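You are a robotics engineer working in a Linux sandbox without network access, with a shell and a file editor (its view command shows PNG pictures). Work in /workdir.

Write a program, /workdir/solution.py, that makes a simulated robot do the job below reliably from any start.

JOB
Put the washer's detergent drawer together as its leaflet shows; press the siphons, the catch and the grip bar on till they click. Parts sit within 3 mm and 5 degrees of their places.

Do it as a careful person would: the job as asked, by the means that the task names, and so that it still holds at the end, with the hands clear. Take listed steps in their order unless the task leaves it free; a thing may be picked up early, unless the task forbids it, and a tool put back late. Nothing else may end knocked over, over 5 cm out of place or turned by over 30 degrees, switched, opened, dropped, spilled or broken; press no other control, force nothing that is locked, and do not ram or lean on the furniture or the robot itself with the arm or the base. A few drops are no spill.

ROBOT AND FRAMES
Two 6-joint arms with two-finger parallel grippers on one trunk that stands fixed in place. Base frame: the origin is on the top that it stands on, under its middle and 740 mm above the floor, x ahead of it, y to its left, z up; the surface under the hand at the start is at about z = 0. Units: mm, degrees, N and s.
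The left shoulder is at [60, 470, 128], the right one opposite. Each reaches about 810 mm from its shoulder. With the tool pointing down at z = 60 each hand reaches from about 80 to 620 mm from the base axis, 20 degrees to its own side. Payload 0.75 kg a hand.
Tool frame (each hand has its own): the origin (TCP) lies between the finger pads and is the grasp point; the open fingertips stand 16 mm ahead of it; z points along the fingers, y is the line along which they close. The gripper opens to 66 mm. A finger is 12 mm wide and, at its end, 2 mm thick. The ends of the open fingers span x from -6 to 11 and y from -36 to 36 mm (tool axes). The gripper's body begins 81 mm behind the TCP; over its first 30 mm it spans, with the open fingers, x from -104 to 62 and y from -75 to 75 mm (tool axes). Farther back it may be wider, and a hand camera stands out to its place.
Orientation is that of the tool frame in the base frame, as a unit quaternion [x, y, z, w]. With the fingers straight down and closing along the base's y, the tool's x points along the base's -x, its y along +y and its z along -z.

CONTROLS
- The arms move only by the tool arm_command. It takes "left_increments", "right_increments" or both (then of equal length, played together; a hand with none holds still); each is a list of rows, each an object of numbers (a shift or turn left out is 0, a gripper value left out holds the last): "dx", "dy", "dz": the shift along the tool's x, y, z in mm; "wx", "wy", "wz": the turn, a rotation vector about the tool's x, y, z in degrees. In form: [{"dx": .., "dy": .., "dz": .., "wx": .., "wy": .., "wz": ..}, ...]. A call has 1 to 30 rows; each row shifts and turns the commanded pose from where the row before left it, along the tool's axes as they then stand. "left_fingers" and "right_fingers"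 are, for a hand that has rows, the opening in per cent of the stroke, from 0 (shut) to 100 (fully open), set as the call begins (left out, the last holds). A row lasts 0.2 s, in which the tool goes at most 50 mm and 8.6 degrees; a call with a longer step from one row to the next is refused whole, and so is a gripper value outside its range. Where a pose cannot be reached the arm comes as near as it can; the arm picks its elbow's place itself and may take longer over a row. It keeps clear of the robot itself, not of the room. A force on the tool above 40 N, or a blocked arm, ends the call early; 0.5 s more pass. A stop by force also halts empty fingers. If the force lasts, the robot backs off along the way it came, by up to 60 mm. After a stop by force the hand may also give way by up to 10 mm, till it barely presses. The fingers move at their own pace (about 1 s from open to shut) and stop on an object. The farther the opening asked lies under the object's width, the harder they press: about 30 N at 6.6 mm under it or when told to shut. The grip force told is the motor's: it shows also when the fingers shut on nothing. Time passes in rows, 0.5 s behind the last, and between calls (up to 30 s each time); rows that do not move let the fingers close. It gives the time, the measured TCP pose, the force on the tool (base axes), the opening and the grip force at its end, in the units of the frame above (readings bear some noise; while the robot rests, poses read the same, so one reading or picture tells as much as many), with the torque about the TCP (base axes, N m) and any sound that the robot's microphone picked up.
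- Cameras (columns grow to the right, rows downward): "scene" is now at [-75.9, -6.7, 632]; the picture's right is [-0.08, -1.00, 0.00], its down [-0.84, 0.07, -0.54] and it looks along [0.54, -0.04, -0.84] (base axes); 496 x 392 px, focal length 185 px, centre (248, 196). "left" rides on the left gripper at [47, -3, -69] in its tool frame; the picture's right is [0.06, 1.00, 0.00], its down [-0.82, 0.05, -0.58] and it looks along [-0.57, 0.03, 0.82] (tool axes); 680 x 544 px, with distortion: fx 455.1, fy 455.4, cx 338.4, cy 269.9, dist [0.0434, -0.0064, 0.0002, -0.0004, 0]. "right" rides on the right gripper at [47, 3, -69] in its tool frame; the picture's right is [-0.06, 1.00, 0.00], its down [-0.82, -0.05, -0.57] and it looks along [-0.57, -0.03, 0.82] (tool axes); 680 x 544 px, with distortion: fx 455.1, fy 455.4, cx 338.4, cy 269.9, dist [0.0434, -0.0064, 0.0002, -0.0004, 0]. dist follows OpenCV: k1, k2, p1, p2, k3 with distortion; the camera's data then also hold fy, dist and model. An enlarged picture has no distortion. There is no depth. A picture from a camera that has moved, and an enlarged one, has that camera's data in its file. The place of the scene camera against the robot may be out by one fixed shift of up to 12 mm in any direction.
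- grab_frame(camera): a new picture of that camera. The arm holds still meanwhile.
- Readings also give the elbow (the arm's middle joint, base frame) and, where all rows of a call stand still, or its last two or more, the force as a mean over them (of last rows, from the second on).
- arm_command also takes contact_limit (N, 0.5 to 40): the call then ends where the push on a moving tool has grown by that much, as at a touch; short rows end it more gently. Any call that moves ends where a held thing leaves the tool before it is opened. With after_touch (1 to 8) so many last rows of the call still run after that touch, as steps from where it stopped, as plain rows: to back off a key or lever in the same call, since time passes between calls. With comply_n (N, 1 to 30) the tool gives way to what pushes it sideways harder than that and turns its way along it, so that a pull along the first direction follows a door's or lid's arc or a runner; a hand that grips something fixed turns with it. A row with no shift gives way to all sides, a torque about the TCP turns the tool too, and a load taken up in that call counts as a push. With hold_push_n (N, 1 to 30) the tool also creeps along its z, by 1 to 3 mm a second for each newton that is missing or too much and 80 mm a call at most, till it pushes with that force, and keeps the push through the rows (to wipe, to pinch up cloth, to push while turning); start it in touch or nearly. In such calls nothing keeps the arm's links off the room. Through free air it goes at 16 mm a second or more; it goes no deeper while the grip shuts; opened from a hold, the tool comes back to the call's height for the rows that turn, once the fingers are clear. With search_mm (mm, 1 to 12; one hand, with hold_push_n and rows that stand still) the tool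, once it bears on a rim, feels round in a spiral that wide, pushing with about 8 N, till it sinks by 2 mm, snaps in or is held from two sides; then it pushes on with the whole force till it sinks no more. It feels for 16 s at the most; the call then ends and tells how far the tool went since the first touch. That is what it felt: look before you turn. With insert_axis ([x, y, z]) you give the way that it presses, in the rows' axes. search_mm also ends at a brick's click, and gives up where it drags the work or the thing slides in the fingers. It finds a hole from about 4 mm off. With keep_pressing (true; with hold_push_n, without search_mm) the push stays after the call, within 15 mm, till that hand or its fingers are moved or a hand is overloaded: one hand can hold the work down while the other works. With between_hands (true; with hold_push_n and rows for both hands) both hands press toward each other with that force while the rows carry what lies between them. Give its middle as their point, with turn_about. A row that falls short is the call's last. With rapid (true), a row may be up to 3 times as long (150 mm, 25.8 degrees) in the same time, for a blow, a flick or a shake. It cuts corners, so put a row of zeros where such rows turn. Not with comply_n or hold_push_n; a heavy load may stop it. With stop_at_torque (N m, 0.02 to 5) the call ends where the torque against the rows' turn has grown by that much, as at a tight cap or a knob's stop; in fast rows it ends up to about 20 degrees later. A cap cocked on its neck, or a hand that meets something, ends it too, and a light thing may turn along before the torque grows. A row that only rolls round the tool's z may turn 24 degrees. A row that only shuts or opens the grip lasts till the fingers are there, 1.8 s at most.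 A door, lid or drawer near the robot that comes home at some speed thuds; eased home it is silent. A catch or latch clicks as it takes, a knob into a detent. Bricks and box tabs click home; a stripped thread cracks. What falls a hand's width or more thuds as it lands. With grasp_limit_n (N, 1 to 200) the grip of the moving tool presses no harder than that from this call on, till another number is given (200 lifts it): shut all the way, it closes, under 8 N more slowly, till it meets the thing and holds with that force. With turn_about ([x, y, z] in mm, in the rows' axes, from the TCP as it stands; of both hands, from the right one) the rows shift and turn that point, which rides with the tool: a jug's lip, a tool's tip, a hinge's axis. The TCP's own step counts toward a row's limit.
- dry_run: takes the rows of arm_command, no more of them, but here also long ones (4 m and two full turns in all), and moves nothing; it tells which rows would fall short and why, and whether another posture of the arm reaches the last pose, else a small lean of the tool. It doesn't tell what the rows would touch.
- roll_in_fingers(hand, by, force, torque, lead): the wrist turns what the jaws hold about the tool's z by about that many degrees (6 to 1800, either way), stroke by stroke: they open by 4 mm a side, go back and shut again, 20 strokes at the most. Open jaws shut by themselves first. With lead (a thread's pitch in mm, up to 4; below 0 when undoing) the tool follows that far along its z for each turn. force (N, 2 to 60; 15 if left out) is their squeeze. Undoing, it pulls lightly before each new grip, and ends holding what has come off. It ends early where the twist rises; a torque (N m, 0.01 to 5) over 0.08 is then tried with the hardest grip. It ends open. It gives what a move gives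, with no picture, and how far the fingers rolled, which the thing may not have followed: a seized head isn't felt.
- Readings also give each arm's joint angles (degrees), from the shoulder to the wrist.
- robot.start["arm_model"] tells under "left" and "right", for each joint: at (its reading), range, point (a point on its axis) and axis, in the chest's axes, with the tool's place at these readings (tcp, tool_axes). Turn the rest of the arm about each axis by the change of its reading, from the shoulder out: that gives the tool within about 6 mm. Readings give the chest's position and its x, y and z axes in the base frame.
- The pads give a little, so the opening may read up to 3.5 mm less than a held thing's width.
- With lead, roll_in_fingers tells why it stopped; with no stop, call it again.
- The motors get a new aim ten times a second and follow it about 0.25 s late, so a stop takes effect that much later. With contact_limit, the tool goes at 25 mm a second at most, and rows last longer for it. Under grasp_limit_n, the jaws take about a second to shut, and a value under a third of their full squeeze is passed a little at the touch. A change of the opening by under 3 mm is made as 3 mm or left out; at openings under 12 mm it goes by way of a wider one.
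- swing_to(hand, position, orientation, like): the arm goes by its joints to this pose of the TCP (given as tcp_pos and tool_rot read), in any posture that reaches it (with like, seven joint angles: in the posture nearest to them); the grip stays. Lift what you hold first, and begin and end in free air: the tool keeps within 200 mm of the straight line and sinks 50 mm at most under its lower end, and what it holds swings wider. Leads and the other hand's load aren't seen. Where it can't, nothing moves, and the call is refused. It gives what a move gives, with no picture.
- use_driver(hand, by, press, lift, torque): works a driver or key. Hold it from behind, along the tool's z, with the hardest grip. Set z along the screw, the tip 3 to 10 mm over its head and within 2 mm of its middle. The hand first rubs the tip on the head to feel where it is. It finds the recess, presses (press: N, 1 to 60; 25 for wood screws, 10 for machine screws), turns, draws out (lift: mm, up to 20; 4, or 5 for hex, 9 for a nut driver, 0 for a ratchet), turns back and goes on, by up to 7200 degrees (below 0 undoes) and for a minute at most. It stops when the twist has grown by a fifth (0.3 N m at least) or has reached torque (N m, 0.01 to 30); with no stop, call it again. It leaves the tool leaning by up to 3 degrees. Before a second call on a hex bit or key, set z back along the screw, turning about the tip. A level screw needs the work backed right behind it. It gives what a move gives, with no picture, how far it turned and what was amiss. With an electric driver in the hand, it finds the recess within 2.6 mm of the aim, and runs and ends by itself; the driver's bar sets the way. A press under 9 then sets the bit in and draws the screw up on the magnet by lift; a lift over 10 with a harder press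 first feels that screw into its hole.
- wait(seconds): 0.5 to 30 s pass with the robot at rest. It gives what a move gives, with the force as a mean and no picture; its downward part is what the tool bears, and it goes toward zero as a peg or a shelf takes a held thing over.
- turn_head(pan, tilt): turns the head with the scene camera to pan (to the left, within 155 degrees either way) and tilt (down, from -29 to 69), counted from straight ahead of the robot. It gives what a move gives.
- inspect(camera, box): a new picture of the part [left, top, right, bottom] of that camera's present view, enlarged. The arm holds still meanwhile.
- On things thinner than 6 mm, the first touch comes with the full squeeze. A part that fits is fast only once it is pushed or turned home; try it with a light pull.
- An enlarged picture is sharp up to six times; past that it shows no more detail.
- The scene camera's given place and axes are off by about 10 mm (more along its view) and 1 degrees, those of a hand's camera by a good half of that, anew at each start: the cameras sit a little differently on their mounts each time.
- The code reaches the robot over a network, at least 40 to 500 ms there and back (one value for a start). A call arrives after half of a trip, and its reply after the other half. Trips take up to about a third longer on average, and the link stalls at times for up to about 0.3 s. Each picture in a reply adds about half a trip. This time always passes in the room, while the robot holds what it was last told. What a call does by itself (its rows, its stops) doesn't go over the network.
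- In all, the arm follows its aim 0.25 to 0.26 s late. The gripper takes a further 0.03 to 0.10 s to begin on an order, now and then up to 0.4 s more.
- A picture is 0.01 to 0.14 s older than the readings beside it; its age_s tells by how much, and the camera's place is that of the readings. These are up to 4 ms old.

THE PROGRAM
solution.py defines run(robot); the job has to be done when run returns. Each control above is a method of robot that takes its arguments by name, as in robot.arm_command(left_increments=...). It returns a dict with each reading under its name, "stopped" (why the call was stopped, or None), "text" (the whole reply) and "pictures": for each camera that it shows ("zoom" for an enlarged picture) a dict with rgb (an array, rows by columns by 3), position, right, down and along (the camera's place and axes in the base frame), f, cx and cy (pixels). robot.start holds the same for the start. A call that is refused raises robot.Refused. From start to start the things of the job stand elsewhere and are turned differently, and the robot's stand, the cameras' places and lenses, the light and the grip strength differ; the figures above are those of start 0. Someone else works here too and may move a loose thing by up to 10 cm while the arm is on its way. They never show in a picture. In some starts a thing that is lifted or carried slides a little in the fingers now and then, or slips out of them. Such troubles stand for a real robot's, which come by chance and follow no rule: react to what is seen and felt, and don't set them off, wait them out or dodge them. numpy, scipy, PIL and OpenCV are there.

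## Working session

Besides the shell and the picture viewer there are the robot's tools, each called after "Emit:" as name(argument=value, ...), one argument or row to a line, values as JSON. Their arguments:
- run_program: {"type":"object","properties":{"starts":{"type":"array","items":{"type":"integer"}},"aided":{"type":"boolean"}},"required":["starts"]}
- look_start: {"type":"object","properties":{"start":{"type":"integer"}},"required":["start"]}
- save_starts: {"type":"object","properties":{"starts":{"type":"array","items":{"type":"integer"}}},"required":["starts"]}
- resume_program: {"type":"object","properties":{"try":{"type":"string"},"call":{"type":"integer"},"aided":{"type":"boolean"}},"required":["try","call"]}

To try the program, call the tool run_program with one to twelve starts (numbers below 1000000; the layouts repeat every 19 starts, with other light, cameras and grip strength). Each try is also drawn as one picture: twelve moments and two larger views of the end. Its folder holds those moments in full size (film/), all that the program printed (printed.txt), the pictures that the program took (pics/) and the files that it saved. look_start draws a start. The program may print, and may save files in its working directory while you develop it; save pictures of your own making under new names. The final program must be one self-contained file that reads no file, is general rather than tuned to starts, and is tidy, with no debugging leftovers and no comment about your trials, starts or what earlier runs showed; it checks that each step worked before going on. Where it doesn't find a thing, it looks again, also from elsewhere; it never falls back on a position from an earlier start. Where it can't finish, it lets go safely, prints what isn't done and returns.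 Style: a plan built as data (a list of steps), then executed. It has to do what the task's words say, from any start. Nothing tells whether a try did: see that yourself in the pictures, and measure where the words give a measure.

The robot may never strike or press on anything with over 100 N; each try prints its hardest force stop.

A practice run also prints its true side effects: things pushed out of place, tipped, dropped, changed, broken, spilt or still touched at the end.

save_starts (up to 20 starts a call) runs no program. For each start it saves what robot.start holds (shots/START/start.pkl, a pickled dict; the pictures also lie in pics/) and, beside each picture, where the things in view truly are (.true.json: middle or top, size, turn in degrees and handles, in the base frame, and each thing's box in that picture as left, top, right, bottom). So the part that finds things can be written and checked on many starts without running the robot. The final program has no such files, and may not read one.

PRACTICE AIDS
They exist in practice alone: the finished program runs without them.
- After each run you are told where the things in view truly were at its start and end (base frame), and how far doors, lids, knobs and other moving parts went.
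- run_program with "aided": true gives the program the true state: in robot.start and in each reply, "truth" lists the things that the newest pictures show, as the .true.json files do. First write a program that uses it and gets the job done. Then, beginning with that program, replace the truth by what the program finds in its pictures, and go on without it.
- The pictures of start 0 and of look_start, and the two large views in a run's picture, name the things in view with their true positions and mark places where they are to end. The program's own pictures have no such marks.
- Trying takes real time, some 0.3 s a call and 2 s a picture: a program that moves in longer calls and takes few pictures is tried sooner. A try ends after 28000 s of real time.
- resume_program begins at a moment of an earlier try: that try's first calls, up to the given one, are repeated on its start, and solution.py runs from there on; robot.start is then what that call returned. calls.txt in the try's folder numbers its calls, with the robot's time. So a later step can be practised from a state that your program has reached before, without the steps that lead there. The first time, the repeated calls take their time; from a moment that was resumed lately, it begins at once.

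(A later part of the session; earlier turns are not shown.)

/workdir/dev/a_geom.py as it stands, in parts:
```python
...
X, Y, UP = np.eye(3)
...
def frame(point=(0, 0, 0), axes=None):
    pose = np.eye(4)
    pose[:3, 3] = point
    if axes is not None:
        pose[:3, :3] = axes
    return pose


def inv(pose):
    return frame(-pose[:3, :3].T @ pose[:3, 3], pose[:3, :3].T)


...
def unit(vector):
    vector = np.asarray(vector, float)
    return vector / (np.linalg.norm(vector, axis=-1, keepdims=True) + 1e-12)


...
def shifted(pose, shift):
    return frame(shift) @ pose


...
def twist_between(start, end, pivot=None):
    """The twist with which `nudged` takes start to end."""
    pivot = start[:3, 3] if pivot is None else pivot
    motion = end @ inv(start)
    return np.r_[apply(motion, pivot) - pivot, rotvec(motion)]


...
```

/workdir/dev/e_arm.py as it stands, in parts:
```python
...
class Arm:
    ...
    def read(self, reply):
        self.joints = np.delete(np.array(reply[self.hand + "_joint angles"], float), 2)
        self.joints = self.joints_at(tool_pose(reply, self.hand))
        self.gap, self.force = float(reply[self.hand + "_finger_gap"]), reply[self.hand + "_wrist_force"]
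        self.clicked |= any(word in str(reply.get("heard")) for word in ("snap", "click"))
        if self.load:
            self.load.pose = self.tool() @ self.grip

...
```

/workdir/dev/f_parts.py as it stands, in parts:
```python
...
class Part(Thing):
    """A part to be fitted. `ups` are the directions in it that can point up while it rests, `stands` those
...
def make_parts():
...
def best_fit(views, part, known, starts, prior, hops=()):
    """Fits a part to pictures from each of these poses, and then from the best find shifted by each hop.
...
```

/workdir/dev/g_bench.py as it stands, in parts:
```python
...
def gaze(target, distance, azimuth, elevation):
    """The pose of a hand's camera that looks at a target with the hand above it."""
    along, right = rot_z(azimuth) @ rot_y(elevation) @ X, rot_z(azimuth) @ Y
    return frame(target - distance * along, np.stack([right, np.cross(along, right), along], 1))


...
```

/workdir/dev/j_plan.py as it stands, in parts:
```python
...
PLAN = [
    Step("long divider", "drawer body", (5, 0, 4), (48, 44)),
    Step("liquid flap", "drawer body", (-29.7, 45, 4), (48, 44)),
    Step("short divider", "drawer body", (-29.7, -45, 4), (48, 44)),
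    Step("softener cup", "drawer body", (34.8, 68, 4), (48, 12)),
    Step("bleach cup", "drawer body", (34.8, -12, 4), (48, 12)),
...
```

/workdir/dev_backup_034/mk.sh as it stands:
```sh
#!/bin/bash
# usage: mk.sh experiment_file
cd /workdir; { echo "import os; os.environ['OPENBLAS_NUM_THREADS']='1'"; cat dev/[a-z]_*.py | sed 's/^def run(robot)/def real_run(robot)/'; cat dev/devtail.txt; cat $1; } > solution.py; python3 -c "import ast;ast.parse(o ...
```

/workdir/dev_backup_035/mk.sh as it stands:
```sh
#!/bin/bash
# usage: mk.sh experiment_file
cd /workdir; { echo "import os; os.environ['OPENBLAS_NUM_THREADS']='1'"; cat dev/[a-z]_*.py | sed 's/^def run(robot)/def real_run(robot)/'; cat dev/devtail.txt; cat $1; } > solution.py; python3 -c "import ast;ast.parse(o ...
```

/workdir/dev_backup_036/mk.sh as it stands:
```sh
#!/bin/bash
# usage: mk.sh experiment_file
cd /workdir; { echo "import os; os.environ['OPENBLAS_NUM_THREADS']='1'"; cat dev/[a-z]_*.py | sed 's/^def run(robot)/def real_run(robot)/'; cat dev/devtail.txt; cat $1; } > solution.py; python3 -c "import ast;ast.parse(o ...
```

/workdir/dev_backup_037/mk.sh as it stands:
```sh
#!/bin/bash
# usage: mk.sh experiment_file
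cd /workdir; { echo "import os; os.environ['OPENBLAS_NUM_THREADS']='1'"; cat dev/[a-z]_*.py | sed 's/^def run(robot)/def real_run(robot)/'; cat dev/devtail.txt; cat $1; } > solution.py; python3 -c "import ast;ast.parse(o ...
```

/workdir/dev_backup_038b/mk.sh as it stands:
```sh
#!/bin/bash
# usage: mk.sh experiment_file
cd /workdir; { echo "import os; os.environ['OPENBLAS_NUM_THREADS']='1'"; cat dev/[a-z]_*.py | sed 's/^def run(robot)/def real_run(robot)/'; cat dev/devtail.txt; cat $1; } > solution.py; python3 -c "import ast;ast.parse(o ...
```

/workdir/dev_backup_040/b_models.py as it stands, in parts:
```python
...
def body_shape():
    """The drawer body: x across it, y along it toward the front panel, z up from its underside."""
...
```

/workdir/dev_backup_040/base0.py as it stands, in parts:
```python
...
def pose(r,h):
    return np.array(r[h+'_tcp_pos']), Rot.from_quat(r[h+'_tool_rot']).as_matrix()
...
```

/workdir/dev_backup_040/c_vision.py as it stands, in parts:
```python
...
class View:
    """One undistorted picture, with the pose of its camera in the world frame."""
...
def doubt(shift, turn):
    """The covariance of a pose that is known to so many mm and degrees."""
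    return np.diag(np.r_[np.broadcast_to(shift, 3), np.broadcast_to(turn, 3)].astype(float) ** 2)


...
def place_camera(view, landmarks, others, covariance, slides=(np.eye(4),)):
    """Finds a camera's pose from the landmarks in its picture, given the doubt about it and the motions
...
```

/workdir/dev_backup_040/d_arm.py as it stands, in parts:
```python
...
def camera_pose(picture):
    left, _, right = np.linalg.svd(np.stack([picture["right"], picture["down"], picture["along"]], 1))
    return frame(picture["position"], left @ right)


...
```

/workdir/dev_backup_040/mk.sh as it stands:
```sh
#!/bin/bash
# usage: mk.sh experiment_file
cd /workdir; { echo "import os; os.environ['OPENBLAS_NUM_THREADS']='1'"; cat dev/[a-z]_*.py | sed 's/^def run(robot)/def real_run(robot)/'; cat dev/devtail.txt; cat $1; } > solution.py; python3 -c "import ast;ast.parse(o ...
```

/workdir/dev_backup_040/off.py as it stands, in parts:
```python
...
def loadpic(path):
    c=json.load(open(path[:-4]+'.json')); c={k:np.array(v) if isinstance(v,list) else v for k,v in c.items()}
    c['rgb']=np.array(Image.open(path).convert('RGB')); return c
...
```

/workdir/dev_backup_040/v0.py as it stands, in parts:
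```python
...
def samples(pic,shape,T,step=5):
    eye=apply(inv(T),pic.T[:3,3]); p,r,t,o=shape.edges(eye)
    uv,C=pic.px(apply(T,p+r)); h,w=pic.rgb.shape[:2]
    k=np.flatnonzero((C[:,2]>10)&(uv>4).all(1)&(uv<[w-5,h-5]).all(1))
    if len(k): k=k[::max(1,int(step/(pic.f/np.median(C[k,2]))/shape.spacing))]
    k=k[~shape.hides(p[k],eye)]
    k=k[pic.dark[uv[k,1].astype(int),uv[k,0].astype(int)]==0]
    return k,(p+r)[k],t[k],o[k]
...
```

View /tmp/m.png

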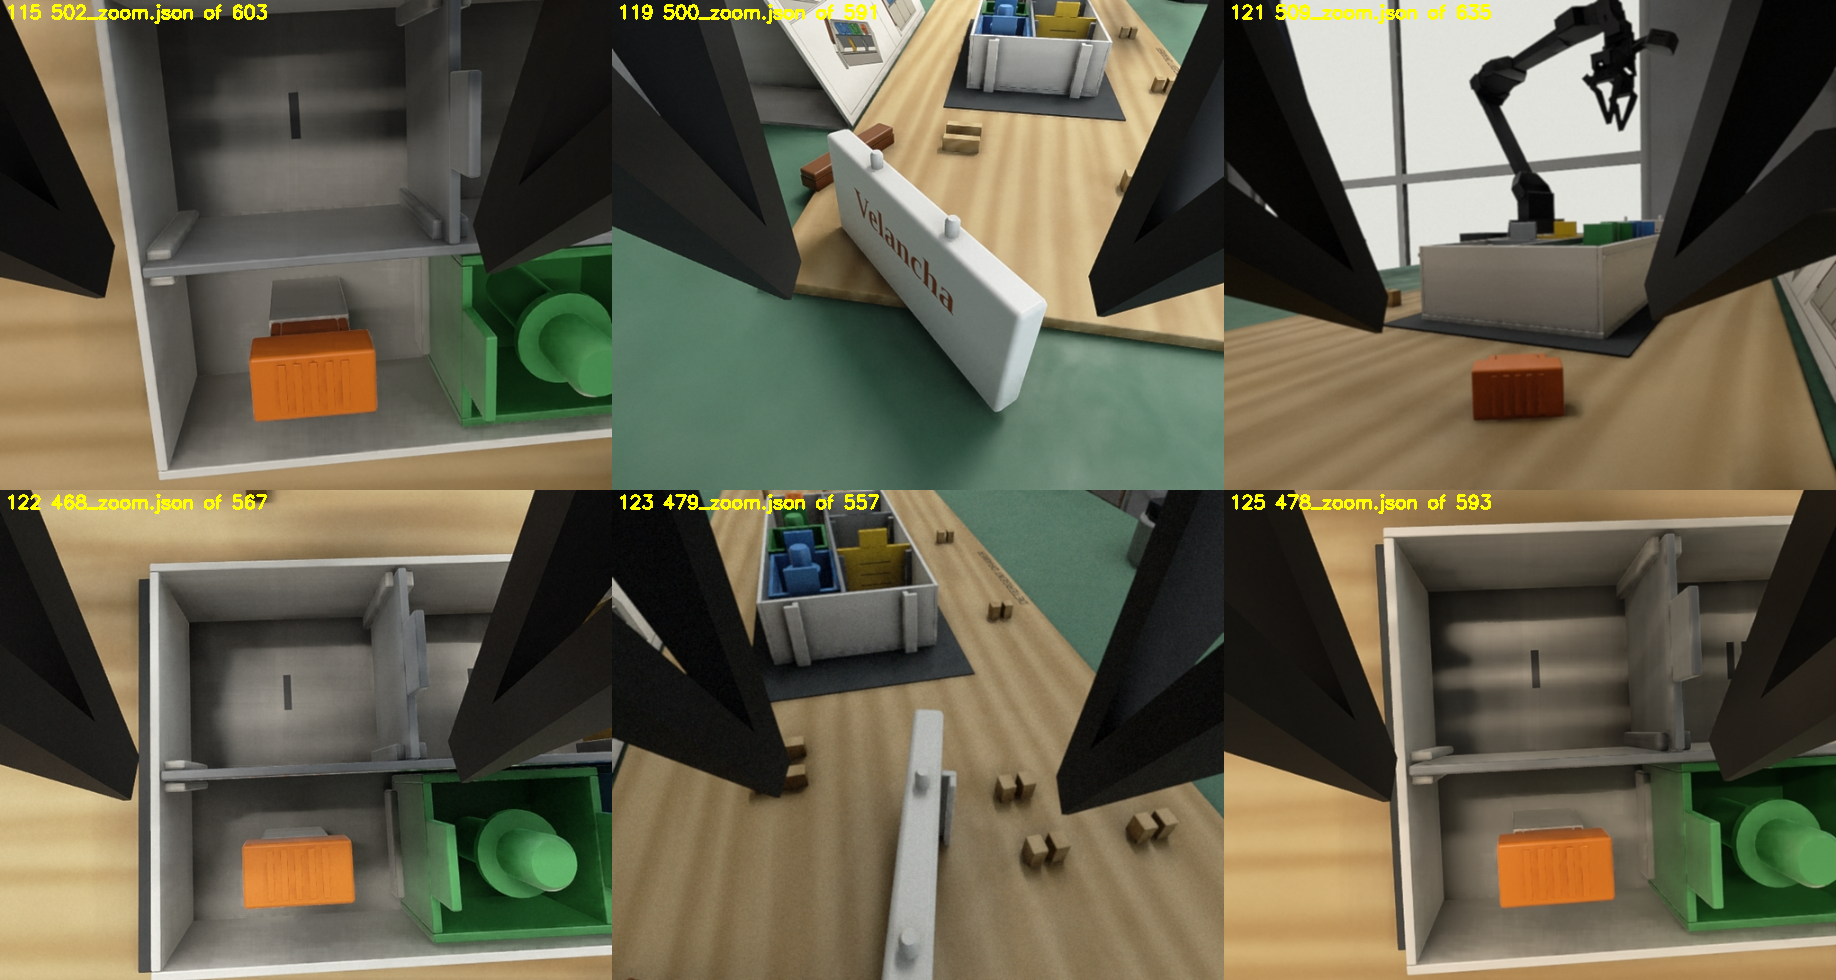

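```bash
cd /workdir; cat dev/off.py | head -30; cat > /tmp/meas.py <<'E'
exec(open('/workdir/dev/ck.py').read())
import json
run=sys.argv[1]; tiles=[]
for s in sys.argv[2:]:
    s,names=s.split(':'); names=[{'f':'liquid flap','s':'short divider','b':'bleach siphon','o':'softener siphon'}[c] for c in names]
    x0=339 if int(s)%19 in(7,8) else 389; y0=-50 if int(s)%19 in(3,16) else 0
    parts=make_parts(); body=Part('drawer body',body_shape(),'white',frame([x0,y0-2,11]))
    for st in PLAN[:8]: parts[st.part].pose=(parts.get(st.host) or body).pose@frame(st.seat)
    things=[body]+[p for p in parts.values() if p.pose is not None]
    fs=sorted(glob.glob(f'/workdir/runs/{run}_start{s}/pics/*_zoom.png'),key=lambda f:int(f.split('/')[-1].split('_')[0]))[-48:]
    for n in names:
        p=parts[n]; seat=p.pose; cand=[]
        for f in fs:
            pic=loadpic(f); v=View(pic,camera_pose(pic),[],np.ones(3))
            k=len(v.samples(p,things,6)); 
            if k>25 and len(v.samples(body,things,6))>150: cand.append((k,f))
        res=[]
        for k,f in sorted(cand)[::-1][:9]:
            pic=loadpic(f); v=View(pic,camera_pose(pic),[],np.ones(3)); p.pose=seat
            for t in things: t.colour=None
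            sc=place_camera(v,[body],things,doubt(12,4)).score(v)
            if sc>0.62: res.append(v)
        if len(res)<2: print(s,n,'too few views',len(res)); continue
        score=best_fit(res,p,things,[shifted(seat,z*UP) for z in (0,2,4,7)],(seat,doubt(4,4)))
        print(s,n,'views',len(res),'score %.2f'%score,'off mm/deg',twist_between(seat,p.pose,p.middle)); p.pose=seat
E
timeout 560 python3 /tmp/meas.py 042 115:fs 119:fs 121:fs 122:b 123:s
```

```text
# offline helpers
import json,glob,sys,pickle,time,os
from PIL import Image
for f in sorted(glob.glob('/workdir/dev/[a-z]_*.py')): exec(compile(open(f).read(),f,'exec'))
np.set_printoptions(precision=2,suppress=True,linewidth=200)
def loadpic(path):
    c=json.load(open(path[:-4]+'.json')); c={k:np.array(v) if isinstance(v,list) else v for k,v in c.items()}
    c['rgb']=np.array(Image.open(path).convert('RGB')); return c
def startmount(s,h):
    d=pickle.load(open(f'/workdir/shots/{s}/start.pkl','rb')); return inv(tool_pose(d,h))@camera_pose(d['pictures'][h])
def own_screens(M,gap=66,m=4): return [Screen(apply(inv(M),p),m) for p in hand_pieces(gap)[:4]]
def draw(view,things,sc=1,others=None):
    im=cv2.resize(view.rgb,None,fx=sc,fy=sc,interpolation=cv2.INTER_CUBIC)
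    for t in things:
        s=view.samples(t,things if others is None else others,4,3000)
        for u in (view.project(apply(t.pose,s[:,0]))[0]+.5)*sc-.5: cv2.circle(im,tuple((u*16).round().astype(int)),11,(255,0,0) if t.colour not in('orange','brown') else (0,255,255),-1,cv2.LINE_AA,4)
    return im
def sheet(ims,cols,out='/tmp/m.png',sc=1,flip=True,labels=None):
    ims=[cv2.resize(i[::-1,::-1] if flip else i,None,fx=sc,fy=sc,interpolation=cv2.INTER_AREA) for i in ims]
    h=max(i.shape[0] for i in ims); w=max(i.shape[1] for i in ims)
    M=np.zeros((h*((len(ims)+cols-1)//cols),w*cols,3),np.uint8)
    for k,i in enumerate(ims):
        if labels: cv2.putText(i,str(labels[k]),(3,14),0,.45,(255,255,0),1)
        M[k//cols*h:k//cols*h+i.shape[0],k%cols*w:k%cols*w+i.shape[1]]=i
    Image.fromarray(M).save(out)
def truth(s):
    d={}
    for c in ['scene','left','right']:
        for t in json.load(open(f'/workdir/shots/{s}/pics/000_{c}.true.json'))['things']: d[t['name']]=t
    return d
115 liquid flap views 6 score 0.66 off mm/deg [ 2.34 -0.14 -1.17 -1.44 -1.18 -1.25]
115 short divider views 6 score 0.22 off mm/deg [ 1.56  1.83  1.75  2.31 -1.52  5.36]
119 liquid flap views 6 score 0.49 off mm/deg [0.19 0.88 2.32 2.21 0.57 0.37]
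119 short divider views 4 score 0.49 off mm/deg [ 0.7   0.27  1.22 -1.87 -0.49 -1.14]
121 liquid flap views 7 score 0.83 off mm/deg [-5.93 -0.73  4.89  1.75 -1.25 -0.76]
121 short divider views 6 score 0.35 off mm/deg [-1.5  -0.73  0.84 -4.21  1.78 -4.45]
122 bleach siphon views 6 score 0.57 off mm/deg [ 0.94 -0.23  0.39 -1.12 -0.72 -0.1 ]
123 short divider views 5 score 0.49 off mm/deg [ 1.6   0.95  0.03  4.13 -2.12  1.48]
```

```bash
cd /workdir; for s in 115 119 121 122 123; do tail -1 runs/042_start$s/calls.txt; done; cat > dev/peek.txt <<'E'
def dev_run(robot):
    for hand, side in (('left', 1), ('right', -1)):
        told = np.eye(4); told[:3, 3] = [47, -3 * side, -69]
        told[:3, :3] = np.stack([unit([0.06 * side, 1, 0]), unit([-0.82, 0.05 * side, -0.58]), unit([-0.57, 0.03 * side, 0.82])], 1)
        cam = gaze(np.array([360, 30 * side, 40.]), 380, -60 * side, 52)
        pose = cam @ inv(told)
        robot.swing_to(hand=hand, position=pose[:3, 3].tolist(), orientation=Rotation.from_matrix(pose[:3, :3]).as_quat().tolist())
E
dev/mk.sh dev/peek.txt
```

```text
547 1375.2 s arm_command
533 1353.1 s arm_command
579 1383.1 s arm_command
513 1372.4 s arm_command
505 1110.1 s arm_command
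```

Emit:
resume_program(
  try="042_start121",
  call=579,
)

```text
start 121: the program ran to its end; ended at 1387 s after 2 calls; force stops 0; side effects: none; picture: runs/043_start121/film.png
truly, at the start (base frame, mm): long divider middle [201.0, 0.0, 33.0], turned -90.0 degrees; short divider middle [209.0, 310.0, 40.0], turned -90.0 degrees; liquid flap middle [269.0, 310.0, 40.0], turned -90.0 degrees; softener cup middle [424.0, -230.0, 39.0], turned -90.0 degrees; bleach cup middle [342.0, -271.0, 39.0], turned -163.0 degrees; front panel middle [306.0, 406.0, 46.0], turned 107.0 degrees; softener siphon middle [324.0, -416.0, 16.0], turned -66.0 degrees; bleach siphon middle [457.0, -381.0, 22.0], turned -30.0 degrees; release catch middle [166.0, -5.0, 18.0], turned 119.0 degrees; grip bar middle [353.0, 331.0, 17.0], turned -61.0 degrees; drawer body middle [339.0, 3.0, 37.0], turned -90.0 degrees; detergent drawer board middle [329.0, 10.0, 12.0], turned -90.0 degrees; detergent drawer leaflet middle [602.0, 37.0, 133.0], turned -90.0 degrees
truly, at the end (base frame, mm): long divider middle [341.0, -2.0, 39.0], turned -90.0 degrees; short divider middle [310.0, -46.0, 46.0], turned 179.0 degrees; liquid flap middle [310.0, 44.0, 46.0], turned 179.0 degrees; softener cup middle [375.0, 66.0, 45.0], turned -90.0 degrees; bleach cup middle [373.0, -13.0, 45.0], turned 90.0 degrees; front panel middle [340.0, 140.0, 48.0], turned -90.0 degrees; softener siphon middle [375.0, 66.0, 50.0], turned -118.0 degrees; bleach siphon middle [373.0, -13.0, 50.0], turned -111.0 degrees; release catch middle [374.0, -86.0, 60.0], turned 91.0 degrees; grip bar middle [340.0, 143.0, 85.0], turned -90.0 degrees; drawer body middle [339.0, 3.0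, 37.0], turned -90.0 degrees; detergent drawer board middle [329.0, 10.0, 12.0], turned -90.0 degrees; detergent drawer leaflet middle [602.0, 37.0, 133.0], turned -90.0 degrees
```

Emit:
resume_program(
  try="042_start115",
  call=547,
)

```text
start 115: the program ran to its end; ended at 1379 s after 2 calls; force stops 0; side effects: none; picture: runs/044_start115/film.png
truly, at the start (base frame, mm): long divider middle [251.0, 0.0, 33.0], turned -90.0 degrees; short divider middle [259.0, 310.0, 40.0], turned -90.0 degrees; liquid flap middle [319.0, 310.0, 40.0], turned -90.0 degrees; softener cup middle [555.0, -363.0, 38.0], turned -173.0 degrees; bleach cup middle [384.0, -230.0, 39.0], turned -90.0 degrees; front panel middle [411.0, 398.0, 46.0], turned 93.0 degrees; softener siphon middle [437.0, -467.0, 13.0], turned 87.0 degrees; bleach siphon middle [461.0, -405.0, 16.0], turned -38.0 degrees; release catch middle [323.0, -272.0, 18.0], turned 178.0 degrees; grip bar middle [555.0, 291.0, 15.0], turned -104.0 degrees; drawer body middle [389.0, 4.0, 37.0], turned -90.0 degrees; detergent drawer board middle [379.0, 10.0, 12.0], turned -90.0 degrees; detergent drawer leaflet middle [649.0, 10.0, 133.0], turned -90.0 degrees
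truly, at the end (base frame, mm): long divider middle [392.0, -3.0, 39.0], turned -90.0 degrees; short divider middle [361.0, -49.0, 46.0], turned -180.0 degrees; liquid flap middle [360.0, 42.0, 46.0], turned 0.0 degrees; softener cup middle [423.0, 64.0, 45.0], turned -90.0 degrees; bleach cup middle [426.0, -15.0, 45.0], turned 90.0 degrees; front panel middle [389.0, 138.0, 48.0], turned -90.0 degrees; softener siphon middle [423.0, 64.0, 50.0], turned -108.0 degrees; bleach siphon middle [426.0, -15.0, 50.0], turned -124.0 degrees; release catch middle [425.0, -88.0, 60.0], turned 90.0 degrees; grip bar middle [389.0, 142.0, 85.0], turned -91.0 degrees; drawer body middle [390.0, 0.0, 37.0], turned -90.0 degrees; detergent drawer board middle [379.0, 10.0, 12.0], turned -90.0 degrees
```

Emit:
resume_program(
  try="042_start119",
  call=533,
)

```text
start 119: the program ran to its end; ended at 1357 s after 2 calls; force stops 0; side effects: none; picture: runs/045_start119/film.png
truly, at the start (base frame, mm): long divider middle [251.0, 0.0, 33.0], turned -90.0 degrees; short divider middle [259.0, 310.0, 40.0], turned -90.0 degrees; liquid flap middle [319.0, 310.0, 40.0], turned -90.0 degrees; softener cup middle [477.0, -269.0, 39.0], turned 30.0 degrees; bleach cup middle [353.0, -414.0, 36.0], turned -2.0 degrees; softener siphon middle [534.0, -365.0, 22.0], turned 101.0 degrees; bleach siphon middle [352.0, -310.0, 22.0], turned -109.0 degrees; release catch middle [303.0, -282.0, 18.0], turned 32.0 degrees; grip bar middle [532.0, 289.0, 17.0], turned 155.0 degrees; drawer body middle [389.0, 3.0, 37.0], turned -90.0 degrees; detergent drawer board middle [379.0, 10.0, 12.0], turned -90.0 degrees; detergent drawer leaflet middle [649.0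, 10.0, 133.0], turned -90.0 degrees
truly, at the end (base frame, mm): long divider middle [392.0, -4.0, 39.0], turned -90.0 degrees; short divider middle [361.0, -49.0, 46.0], turned 180.0 degrees; liquid flap middle [360.0, 41.0, 46.0], turned -1.0 degrees; softener cup middle [425.0, 65.0, 45.0], turned 90.0 degrees; bleach cup middle [424.0, -16.0, 45.0], turned 90.0 degrees; front panel middle [390.0, 137.0, 48.0], turned -90.0 degrees; softener siphon middle [425.0, 65.0, 50.0], turned 147.0 degrees; bleach siphon middle [424.0, -16.0, 50.0], turned -38.0 degrees; release catch middle [424.0, -89.0, 60.0], turned 90.0 degrees; grip bar middle [390.0, 141.0, 85.0], turned -91.0 degrees; drawer body middle [390.0, 0.0, 37.0], turned -90.0 degrees; detergent drawer board middle [379.0, 10.0, 12.0], turned -90.0 degrees; detergent drawer leaflet middle [649.0, 10.0, 133.0], turned -90.0 degrees
```

Emit:
resume_program(
  try="042_start122",
  call=513,
)

```text
start 122: the program ran to its end; ended at 1376 s after 2 calls; force stops 0; side effects: none; picture: runs/046_start122/film.png
truly, at the start (base frame, mm): long divider middle [201.0, 0.0, 33.0], turned -90.0 degrees; short divider middle [209.0, 310.0, 40.0], turned -90.0 degrees; liquid flap middle [269.0, 310.0, 40.0], turned -90.0 degrees; softener cup middle [424.0, -230.0, 39.0], turned -90.0 degrees; bleach cup middle [298.0, -271.0, 39.0], turned 79.0 degrees; front panel middle [486.0, 294.0, 46.0], turned 86.0 degrees; softener siphon middle [376.0, -360.0, 22.0], turned -146.0 degrees; bleach siphon middle [311.0, -412.0, 16.0], turned -108.0 degrees; grip bar middle [343.0, 315.0, 17.0], turned 36.0 degrees; drawer body middle [339.0, 3.0, 37.0], turned -90.0 degrees; detergent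 drawer board middle [329.0, 10.0, 12.0], turned -90.0 degrees; detergent drawer leaflet middle [599.0, 10.0, 133.0], turned -90.0 degrees
truly, at the end (base frame, mm): long divider middle [342.0, 0.0, 39.0], turned -90.0 degrees; short divider middle [311.0, -45.0, 46.0], turned 180.0 degrees; liquid flap middle [311.0, 45.0, 46.0], turned -180.0 degrees; softener cup middle [375.0, 68.0, 45.0], turned -90.0 degrees; bleach cup middle [375.0, -12.0, 45.0], turned -90.0 degrees; front panel middle [340.0, 142.0, 48.0], turned -90.0 degrees; softener siphon middle [375.0, 68.0, 50.0], turned -56.0 degrees; bleach siphon middle [375.0, -12.0, 50.0], turned -74.0 degrees; release catch middle [375.0, -85.0, 60.0], turned 90.0 degrees; grip bar middle [340.0, 145.0, 85.0], turned -90.0 degrees; drawer body middle [340.0, 4.0, 37.0], turned -90.0 degrees; detergent drawer board middle [329.0, 10.0, 12.0], turned -90.0 degrees; detergent drawer leaflet middle [599.0, 10.0, 133.0], turned -90.0 degrees
```

Emit:
resume_program(
  try="042_start123",
  call=505,
)

```text
start 123: the program ran to its end; ended at 1113 s after 2 calls; force stops 0; side effects: none; picture: runs/047_start123/film.png
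truly, at the start (base frame, mm): long divider middle [251.0, 0.0, 33.0], turned -90.0 degrees; short divider middle [259.0, 310.0, 40.0], turned -90.0 degrees; liquid flap middle [319.0, 310.0, 40.0], turned -90.0 degrees; softener cup middle [531.0, -259.0, 39.0], turned 162.0 degrees; bleach cup middle [370.0, -218.0, 39.0], turned 89.0 degrees; front panel middle [386.0, 352.0, 46.0], turned 163.0 degrees; softener siphon middle [385.0, -279.0, 22.0], turned -101.0 degrees; bleach siphon middle [446.0, -373.0, 22.0], turned 175.0 degrees; release catch middle [215.0, -187.0, 17.0], turned 51.0 degrees; grip bar middle [484.0, 390.0, 17.0], turned 35.0 degrees; drawer body middle [389.0, 3.0, 37.0], turned -90.0 degrees; detergent drawer board middle [379.0, 10.0, 12.0], turned -90.0 degrees; detergent drawer leaflet middle [649.0, 10.0, 133.0], turned -90.0 degrees
truly, at the end (base frame, mm): long divider middle [392.0, -1.0, 39.0], turned -90.0 degrees; short divider middle [360.0, -46.0, 46.0], turned 180.0 degrees; liquid flap middle [361.0, 44.0, 46.0], turned 0.0 degrees; softener cup middle [423.0, 67.0, 45.0], turned 90.0 degrees; bleach cup middle [426.0, -12.0, 45.0], turned -90.0 degrees; front panel middle [390.0, 141.0, 48.0], turned -90.0 degrees; softener siphon middle [423.0, 67.0, 50.0], turned -138.0 degrees; bleach siphon middle [426.0, -12.0, 50.0], turned -162.0 degrees; release catch middle [425.0, -86.0, 60.0], turned 89.0 degrees; grip bar middle [390.0, 144.0, 85.0], turned 89.0 degrees; drawer body middle [390.0, 3.0, 37.0], turned -90.0 degrees; detergent drawer board middle [379.0, 10.0, 12.0], turned -90.0 degrees
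```

```bash
cd /workdir; md5sum solution.py dev/clean_042.py runs/042_start115/solution.py runs/042_start126/solution.py; ls runs | tail -6; cp dev/clean_042.py solution.py; echo restored; md5sum solution.py; cmp solution.py runs/042_start126/solution.py && echo same as tested; grep -n "note(\|import os\|pickle\|open(\|dev_run\|truth" solution.py; python3 -c "
import solution; print(len(solution.PLAN), solution.run)"; rm -rf __pycache__; head -18 solution.py; tail -12 solution.py
```

```text
5a749cbbd989988874bfe8afc147ccb9  solution.py
8fb402e9295e5c58d4485a380de10cd1  dev/clean_042.py
8fb402e9295e5c58d4485a380de10cd1  runs/042_start115/solution.py
8fb402e9295e5c58d4485a380de10cd1  runs/042_start126/solution.py
042_start126
043_start121
044_start115
045_start119
046_start122
047_start123
restored
8fb402e9295e5c58d4485a380de10cd1  solution.py
same as tested
10 <function run at 0x7fcf28170400>
"""Puts the washer's detergent drawer together, in the order of its leaflet.

Every part has a small model made of boxes and cylinders. The hand cameras fit these models to the
edges in their pictures; one hand carries a part while the other watches it from the side, and the
part is steered into its place on the drawer body by what both cameras measure.
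Units are mm, degrees and N. Poses are 4 x 4 matrices.
"""
import itertools
from contextlib import suppress
from dataclasses import dataclass, field
from functools import cache, cached_property

import cv2
import numpy as np
from scipy.spatial import ConvexHull
from scipy.spatial.distance import cdist
from scipy.spatial.transform import Rotation

        set_down(bench, bench.origin)
    for arm in sorted(bench.arms, key=lambda arm: -arm.tool()[2, 3]):
        bench.park(arm)


def run(robot):
    bench, steps = Bench(robot), list(PLAN)
    if persist(bench, Bench.survey):
        while steps and persist(bench, do_step, steps[0]):
            print(f"The {steps.pop(0).part} is in place.")
    persist(bench, withdraw)
    print("Not done: " + ", ".join(step.part for step in steps) + "." if steps else "The drawer is put together.")
```

```bash
cd /workdir; grep -H "Setback\|Not done" runs/042_start*/printed.txt; grep -c "is in place" runs/042_start*/printed.txt; grep -il "thud" runs/042_start*/calls.txt runs/042_start*/printed.txt
```

```text
runs/042_start115/printed.txt:Setback: the grip bar isn't where it was.
runs/042_start121/printed.txt:Setback: the release catch isn't where it was.
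runs/042_start125/printed.txt:Setback: the long divider doesn't go down to its seat.
runs/042_start125/printed.txt:Setback: the fingers didn't close on the grip bar as they should.
runs/042_start115/printed.txt:10
runs/042_start116/printed.txt:10
runs/042_start117/printed.txt:10
runs/042_start118/printed.txt:10
runs/042_start119/printed.txt:10
runs/042_start120/printed.txt:10
runs/042_start121/printed.txt:10
runs/042_start122/printed.txt:10
runs/042_start123/printed.txt:10
runs/042_start124/printed.txt:10
runs/042_start125/printed.txt:10
runs/042_start126/printed.txt:10
```

```bash
cd /workdir; python3 - <<'E'
import glob,cv2,numpy as np
fs=sorted(glob.glob('runs/042_start125/pics/*_zoom.png'),key=lambda f:int(f.split('/')[-1].split('_')[0]))
def sheet(sel,out):
    ims=[]
    for f in sel:
        im=cv2.resize(cv2.imread(f)[::-1,::-1].copy(),(306,245)); cv2.putText(im,f.split('/')[-1][:3],(4,16),0,0.55,(0,255,255),2); ims.append(im)
    while len(ims)%6: ims.append(0*ims[0])
    cv2.imwrite(out,np.vstack([np.hstack(ims[i:i+6]) for i in range(0,len(ims),6)]))
sheet(fs[17:47],'/tmp/a.png'); sheet(fs[-24:],'/tmp/b.png'); print(len(fs))
E
```

```text
194
```

View /tmp/a.png

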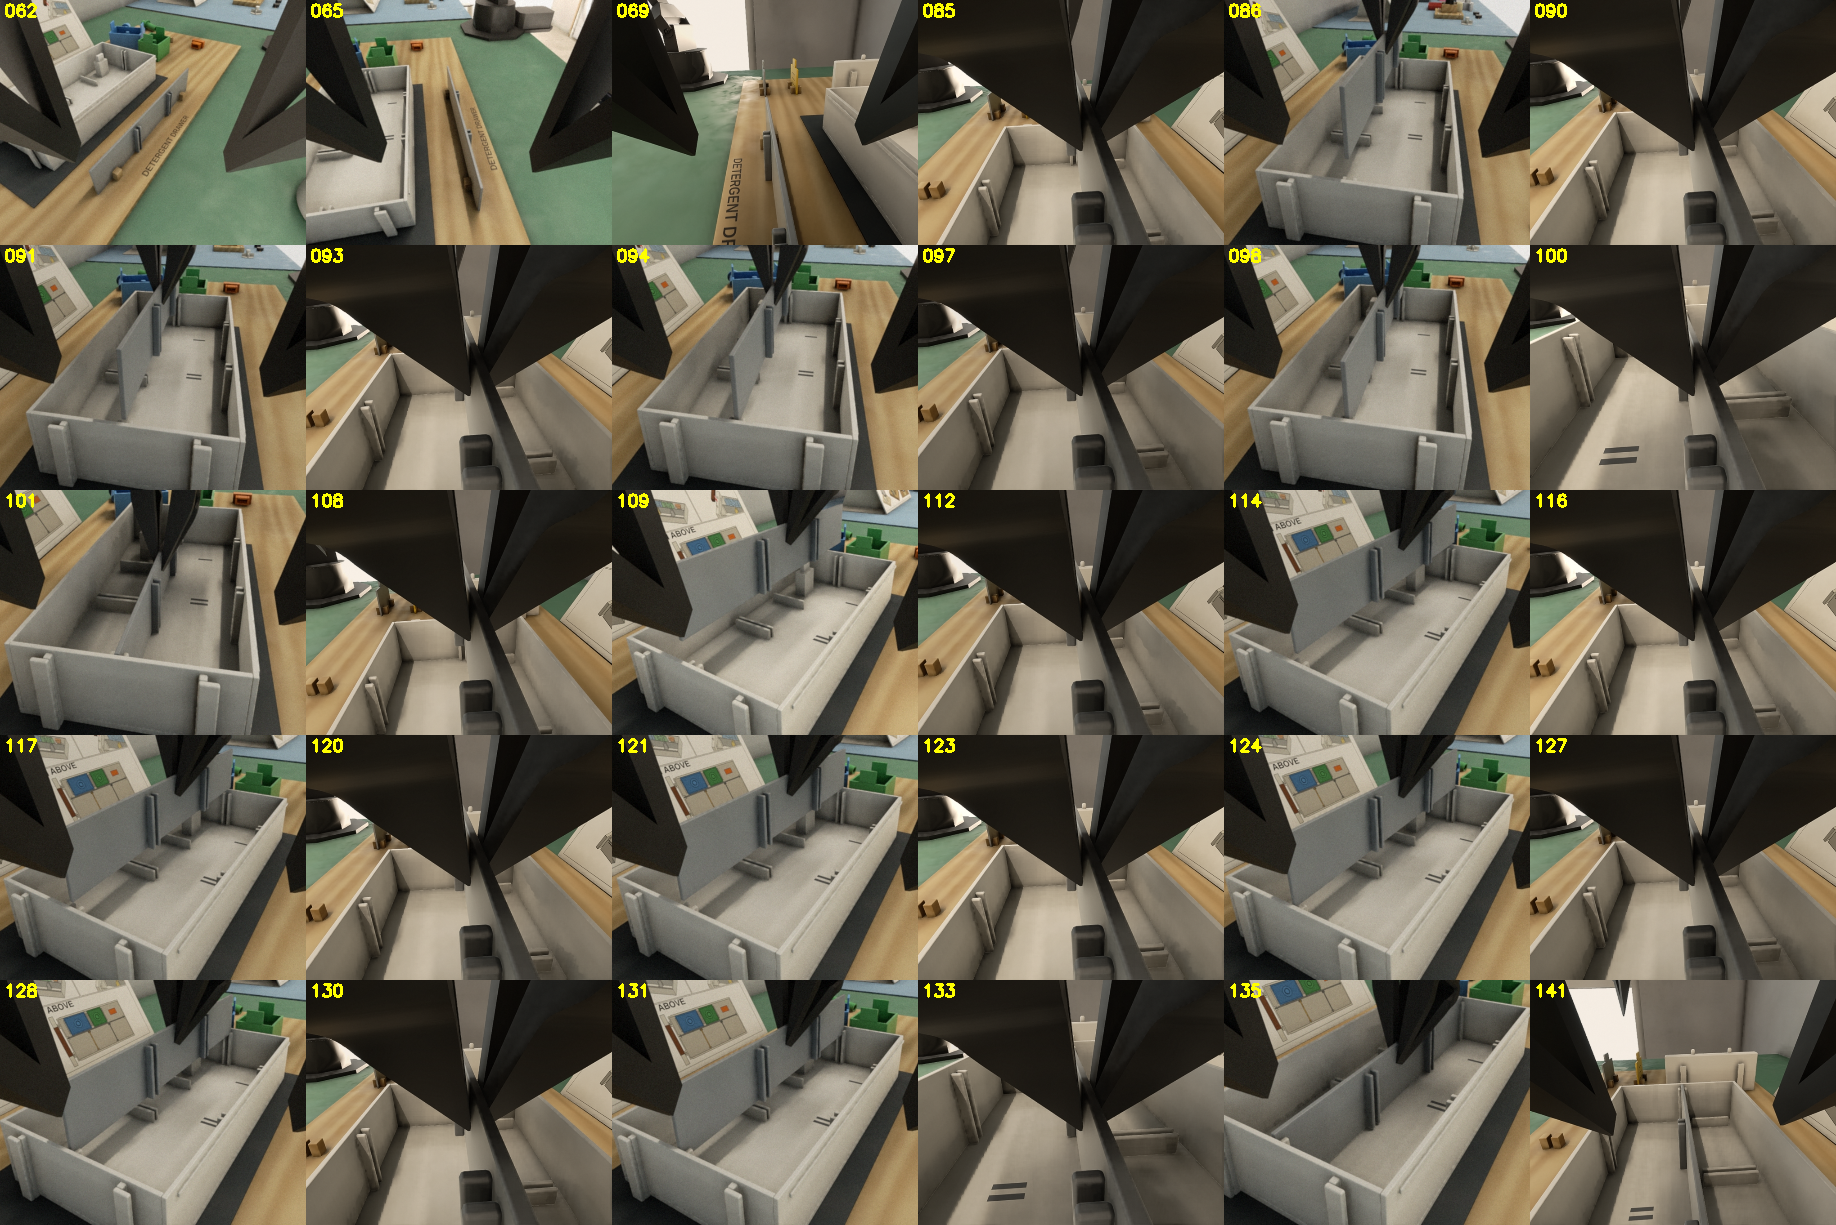

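View /tmp/b.png

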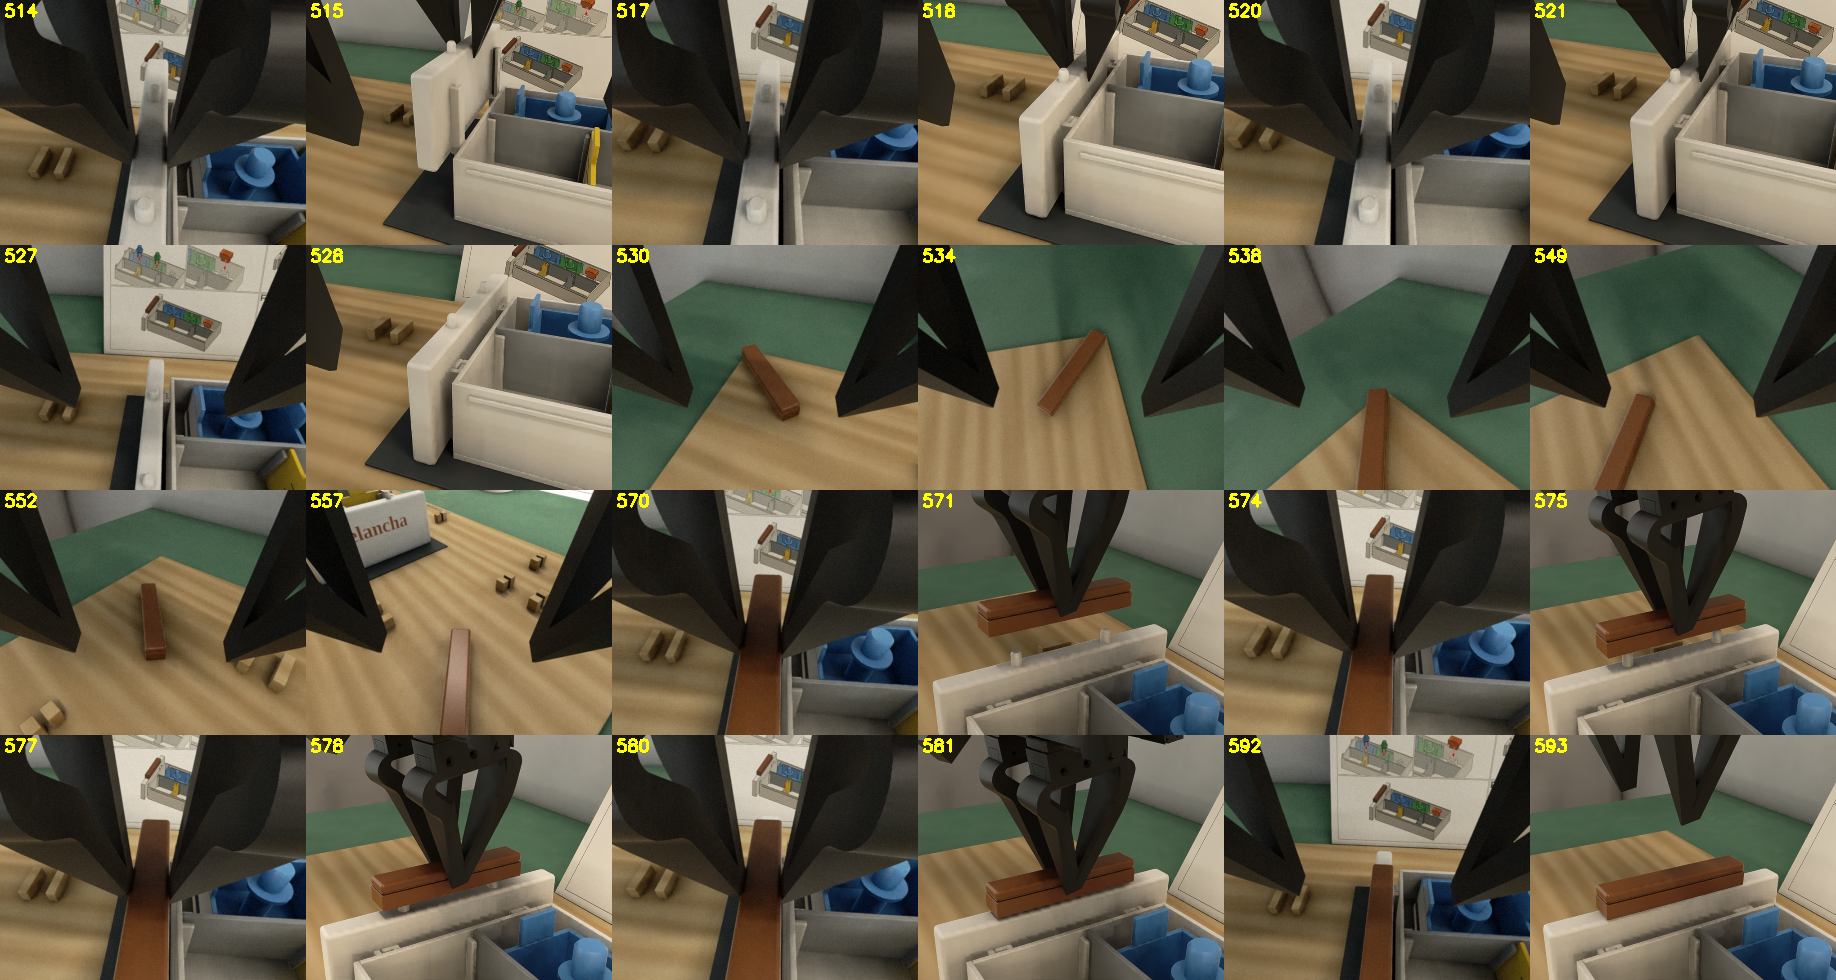

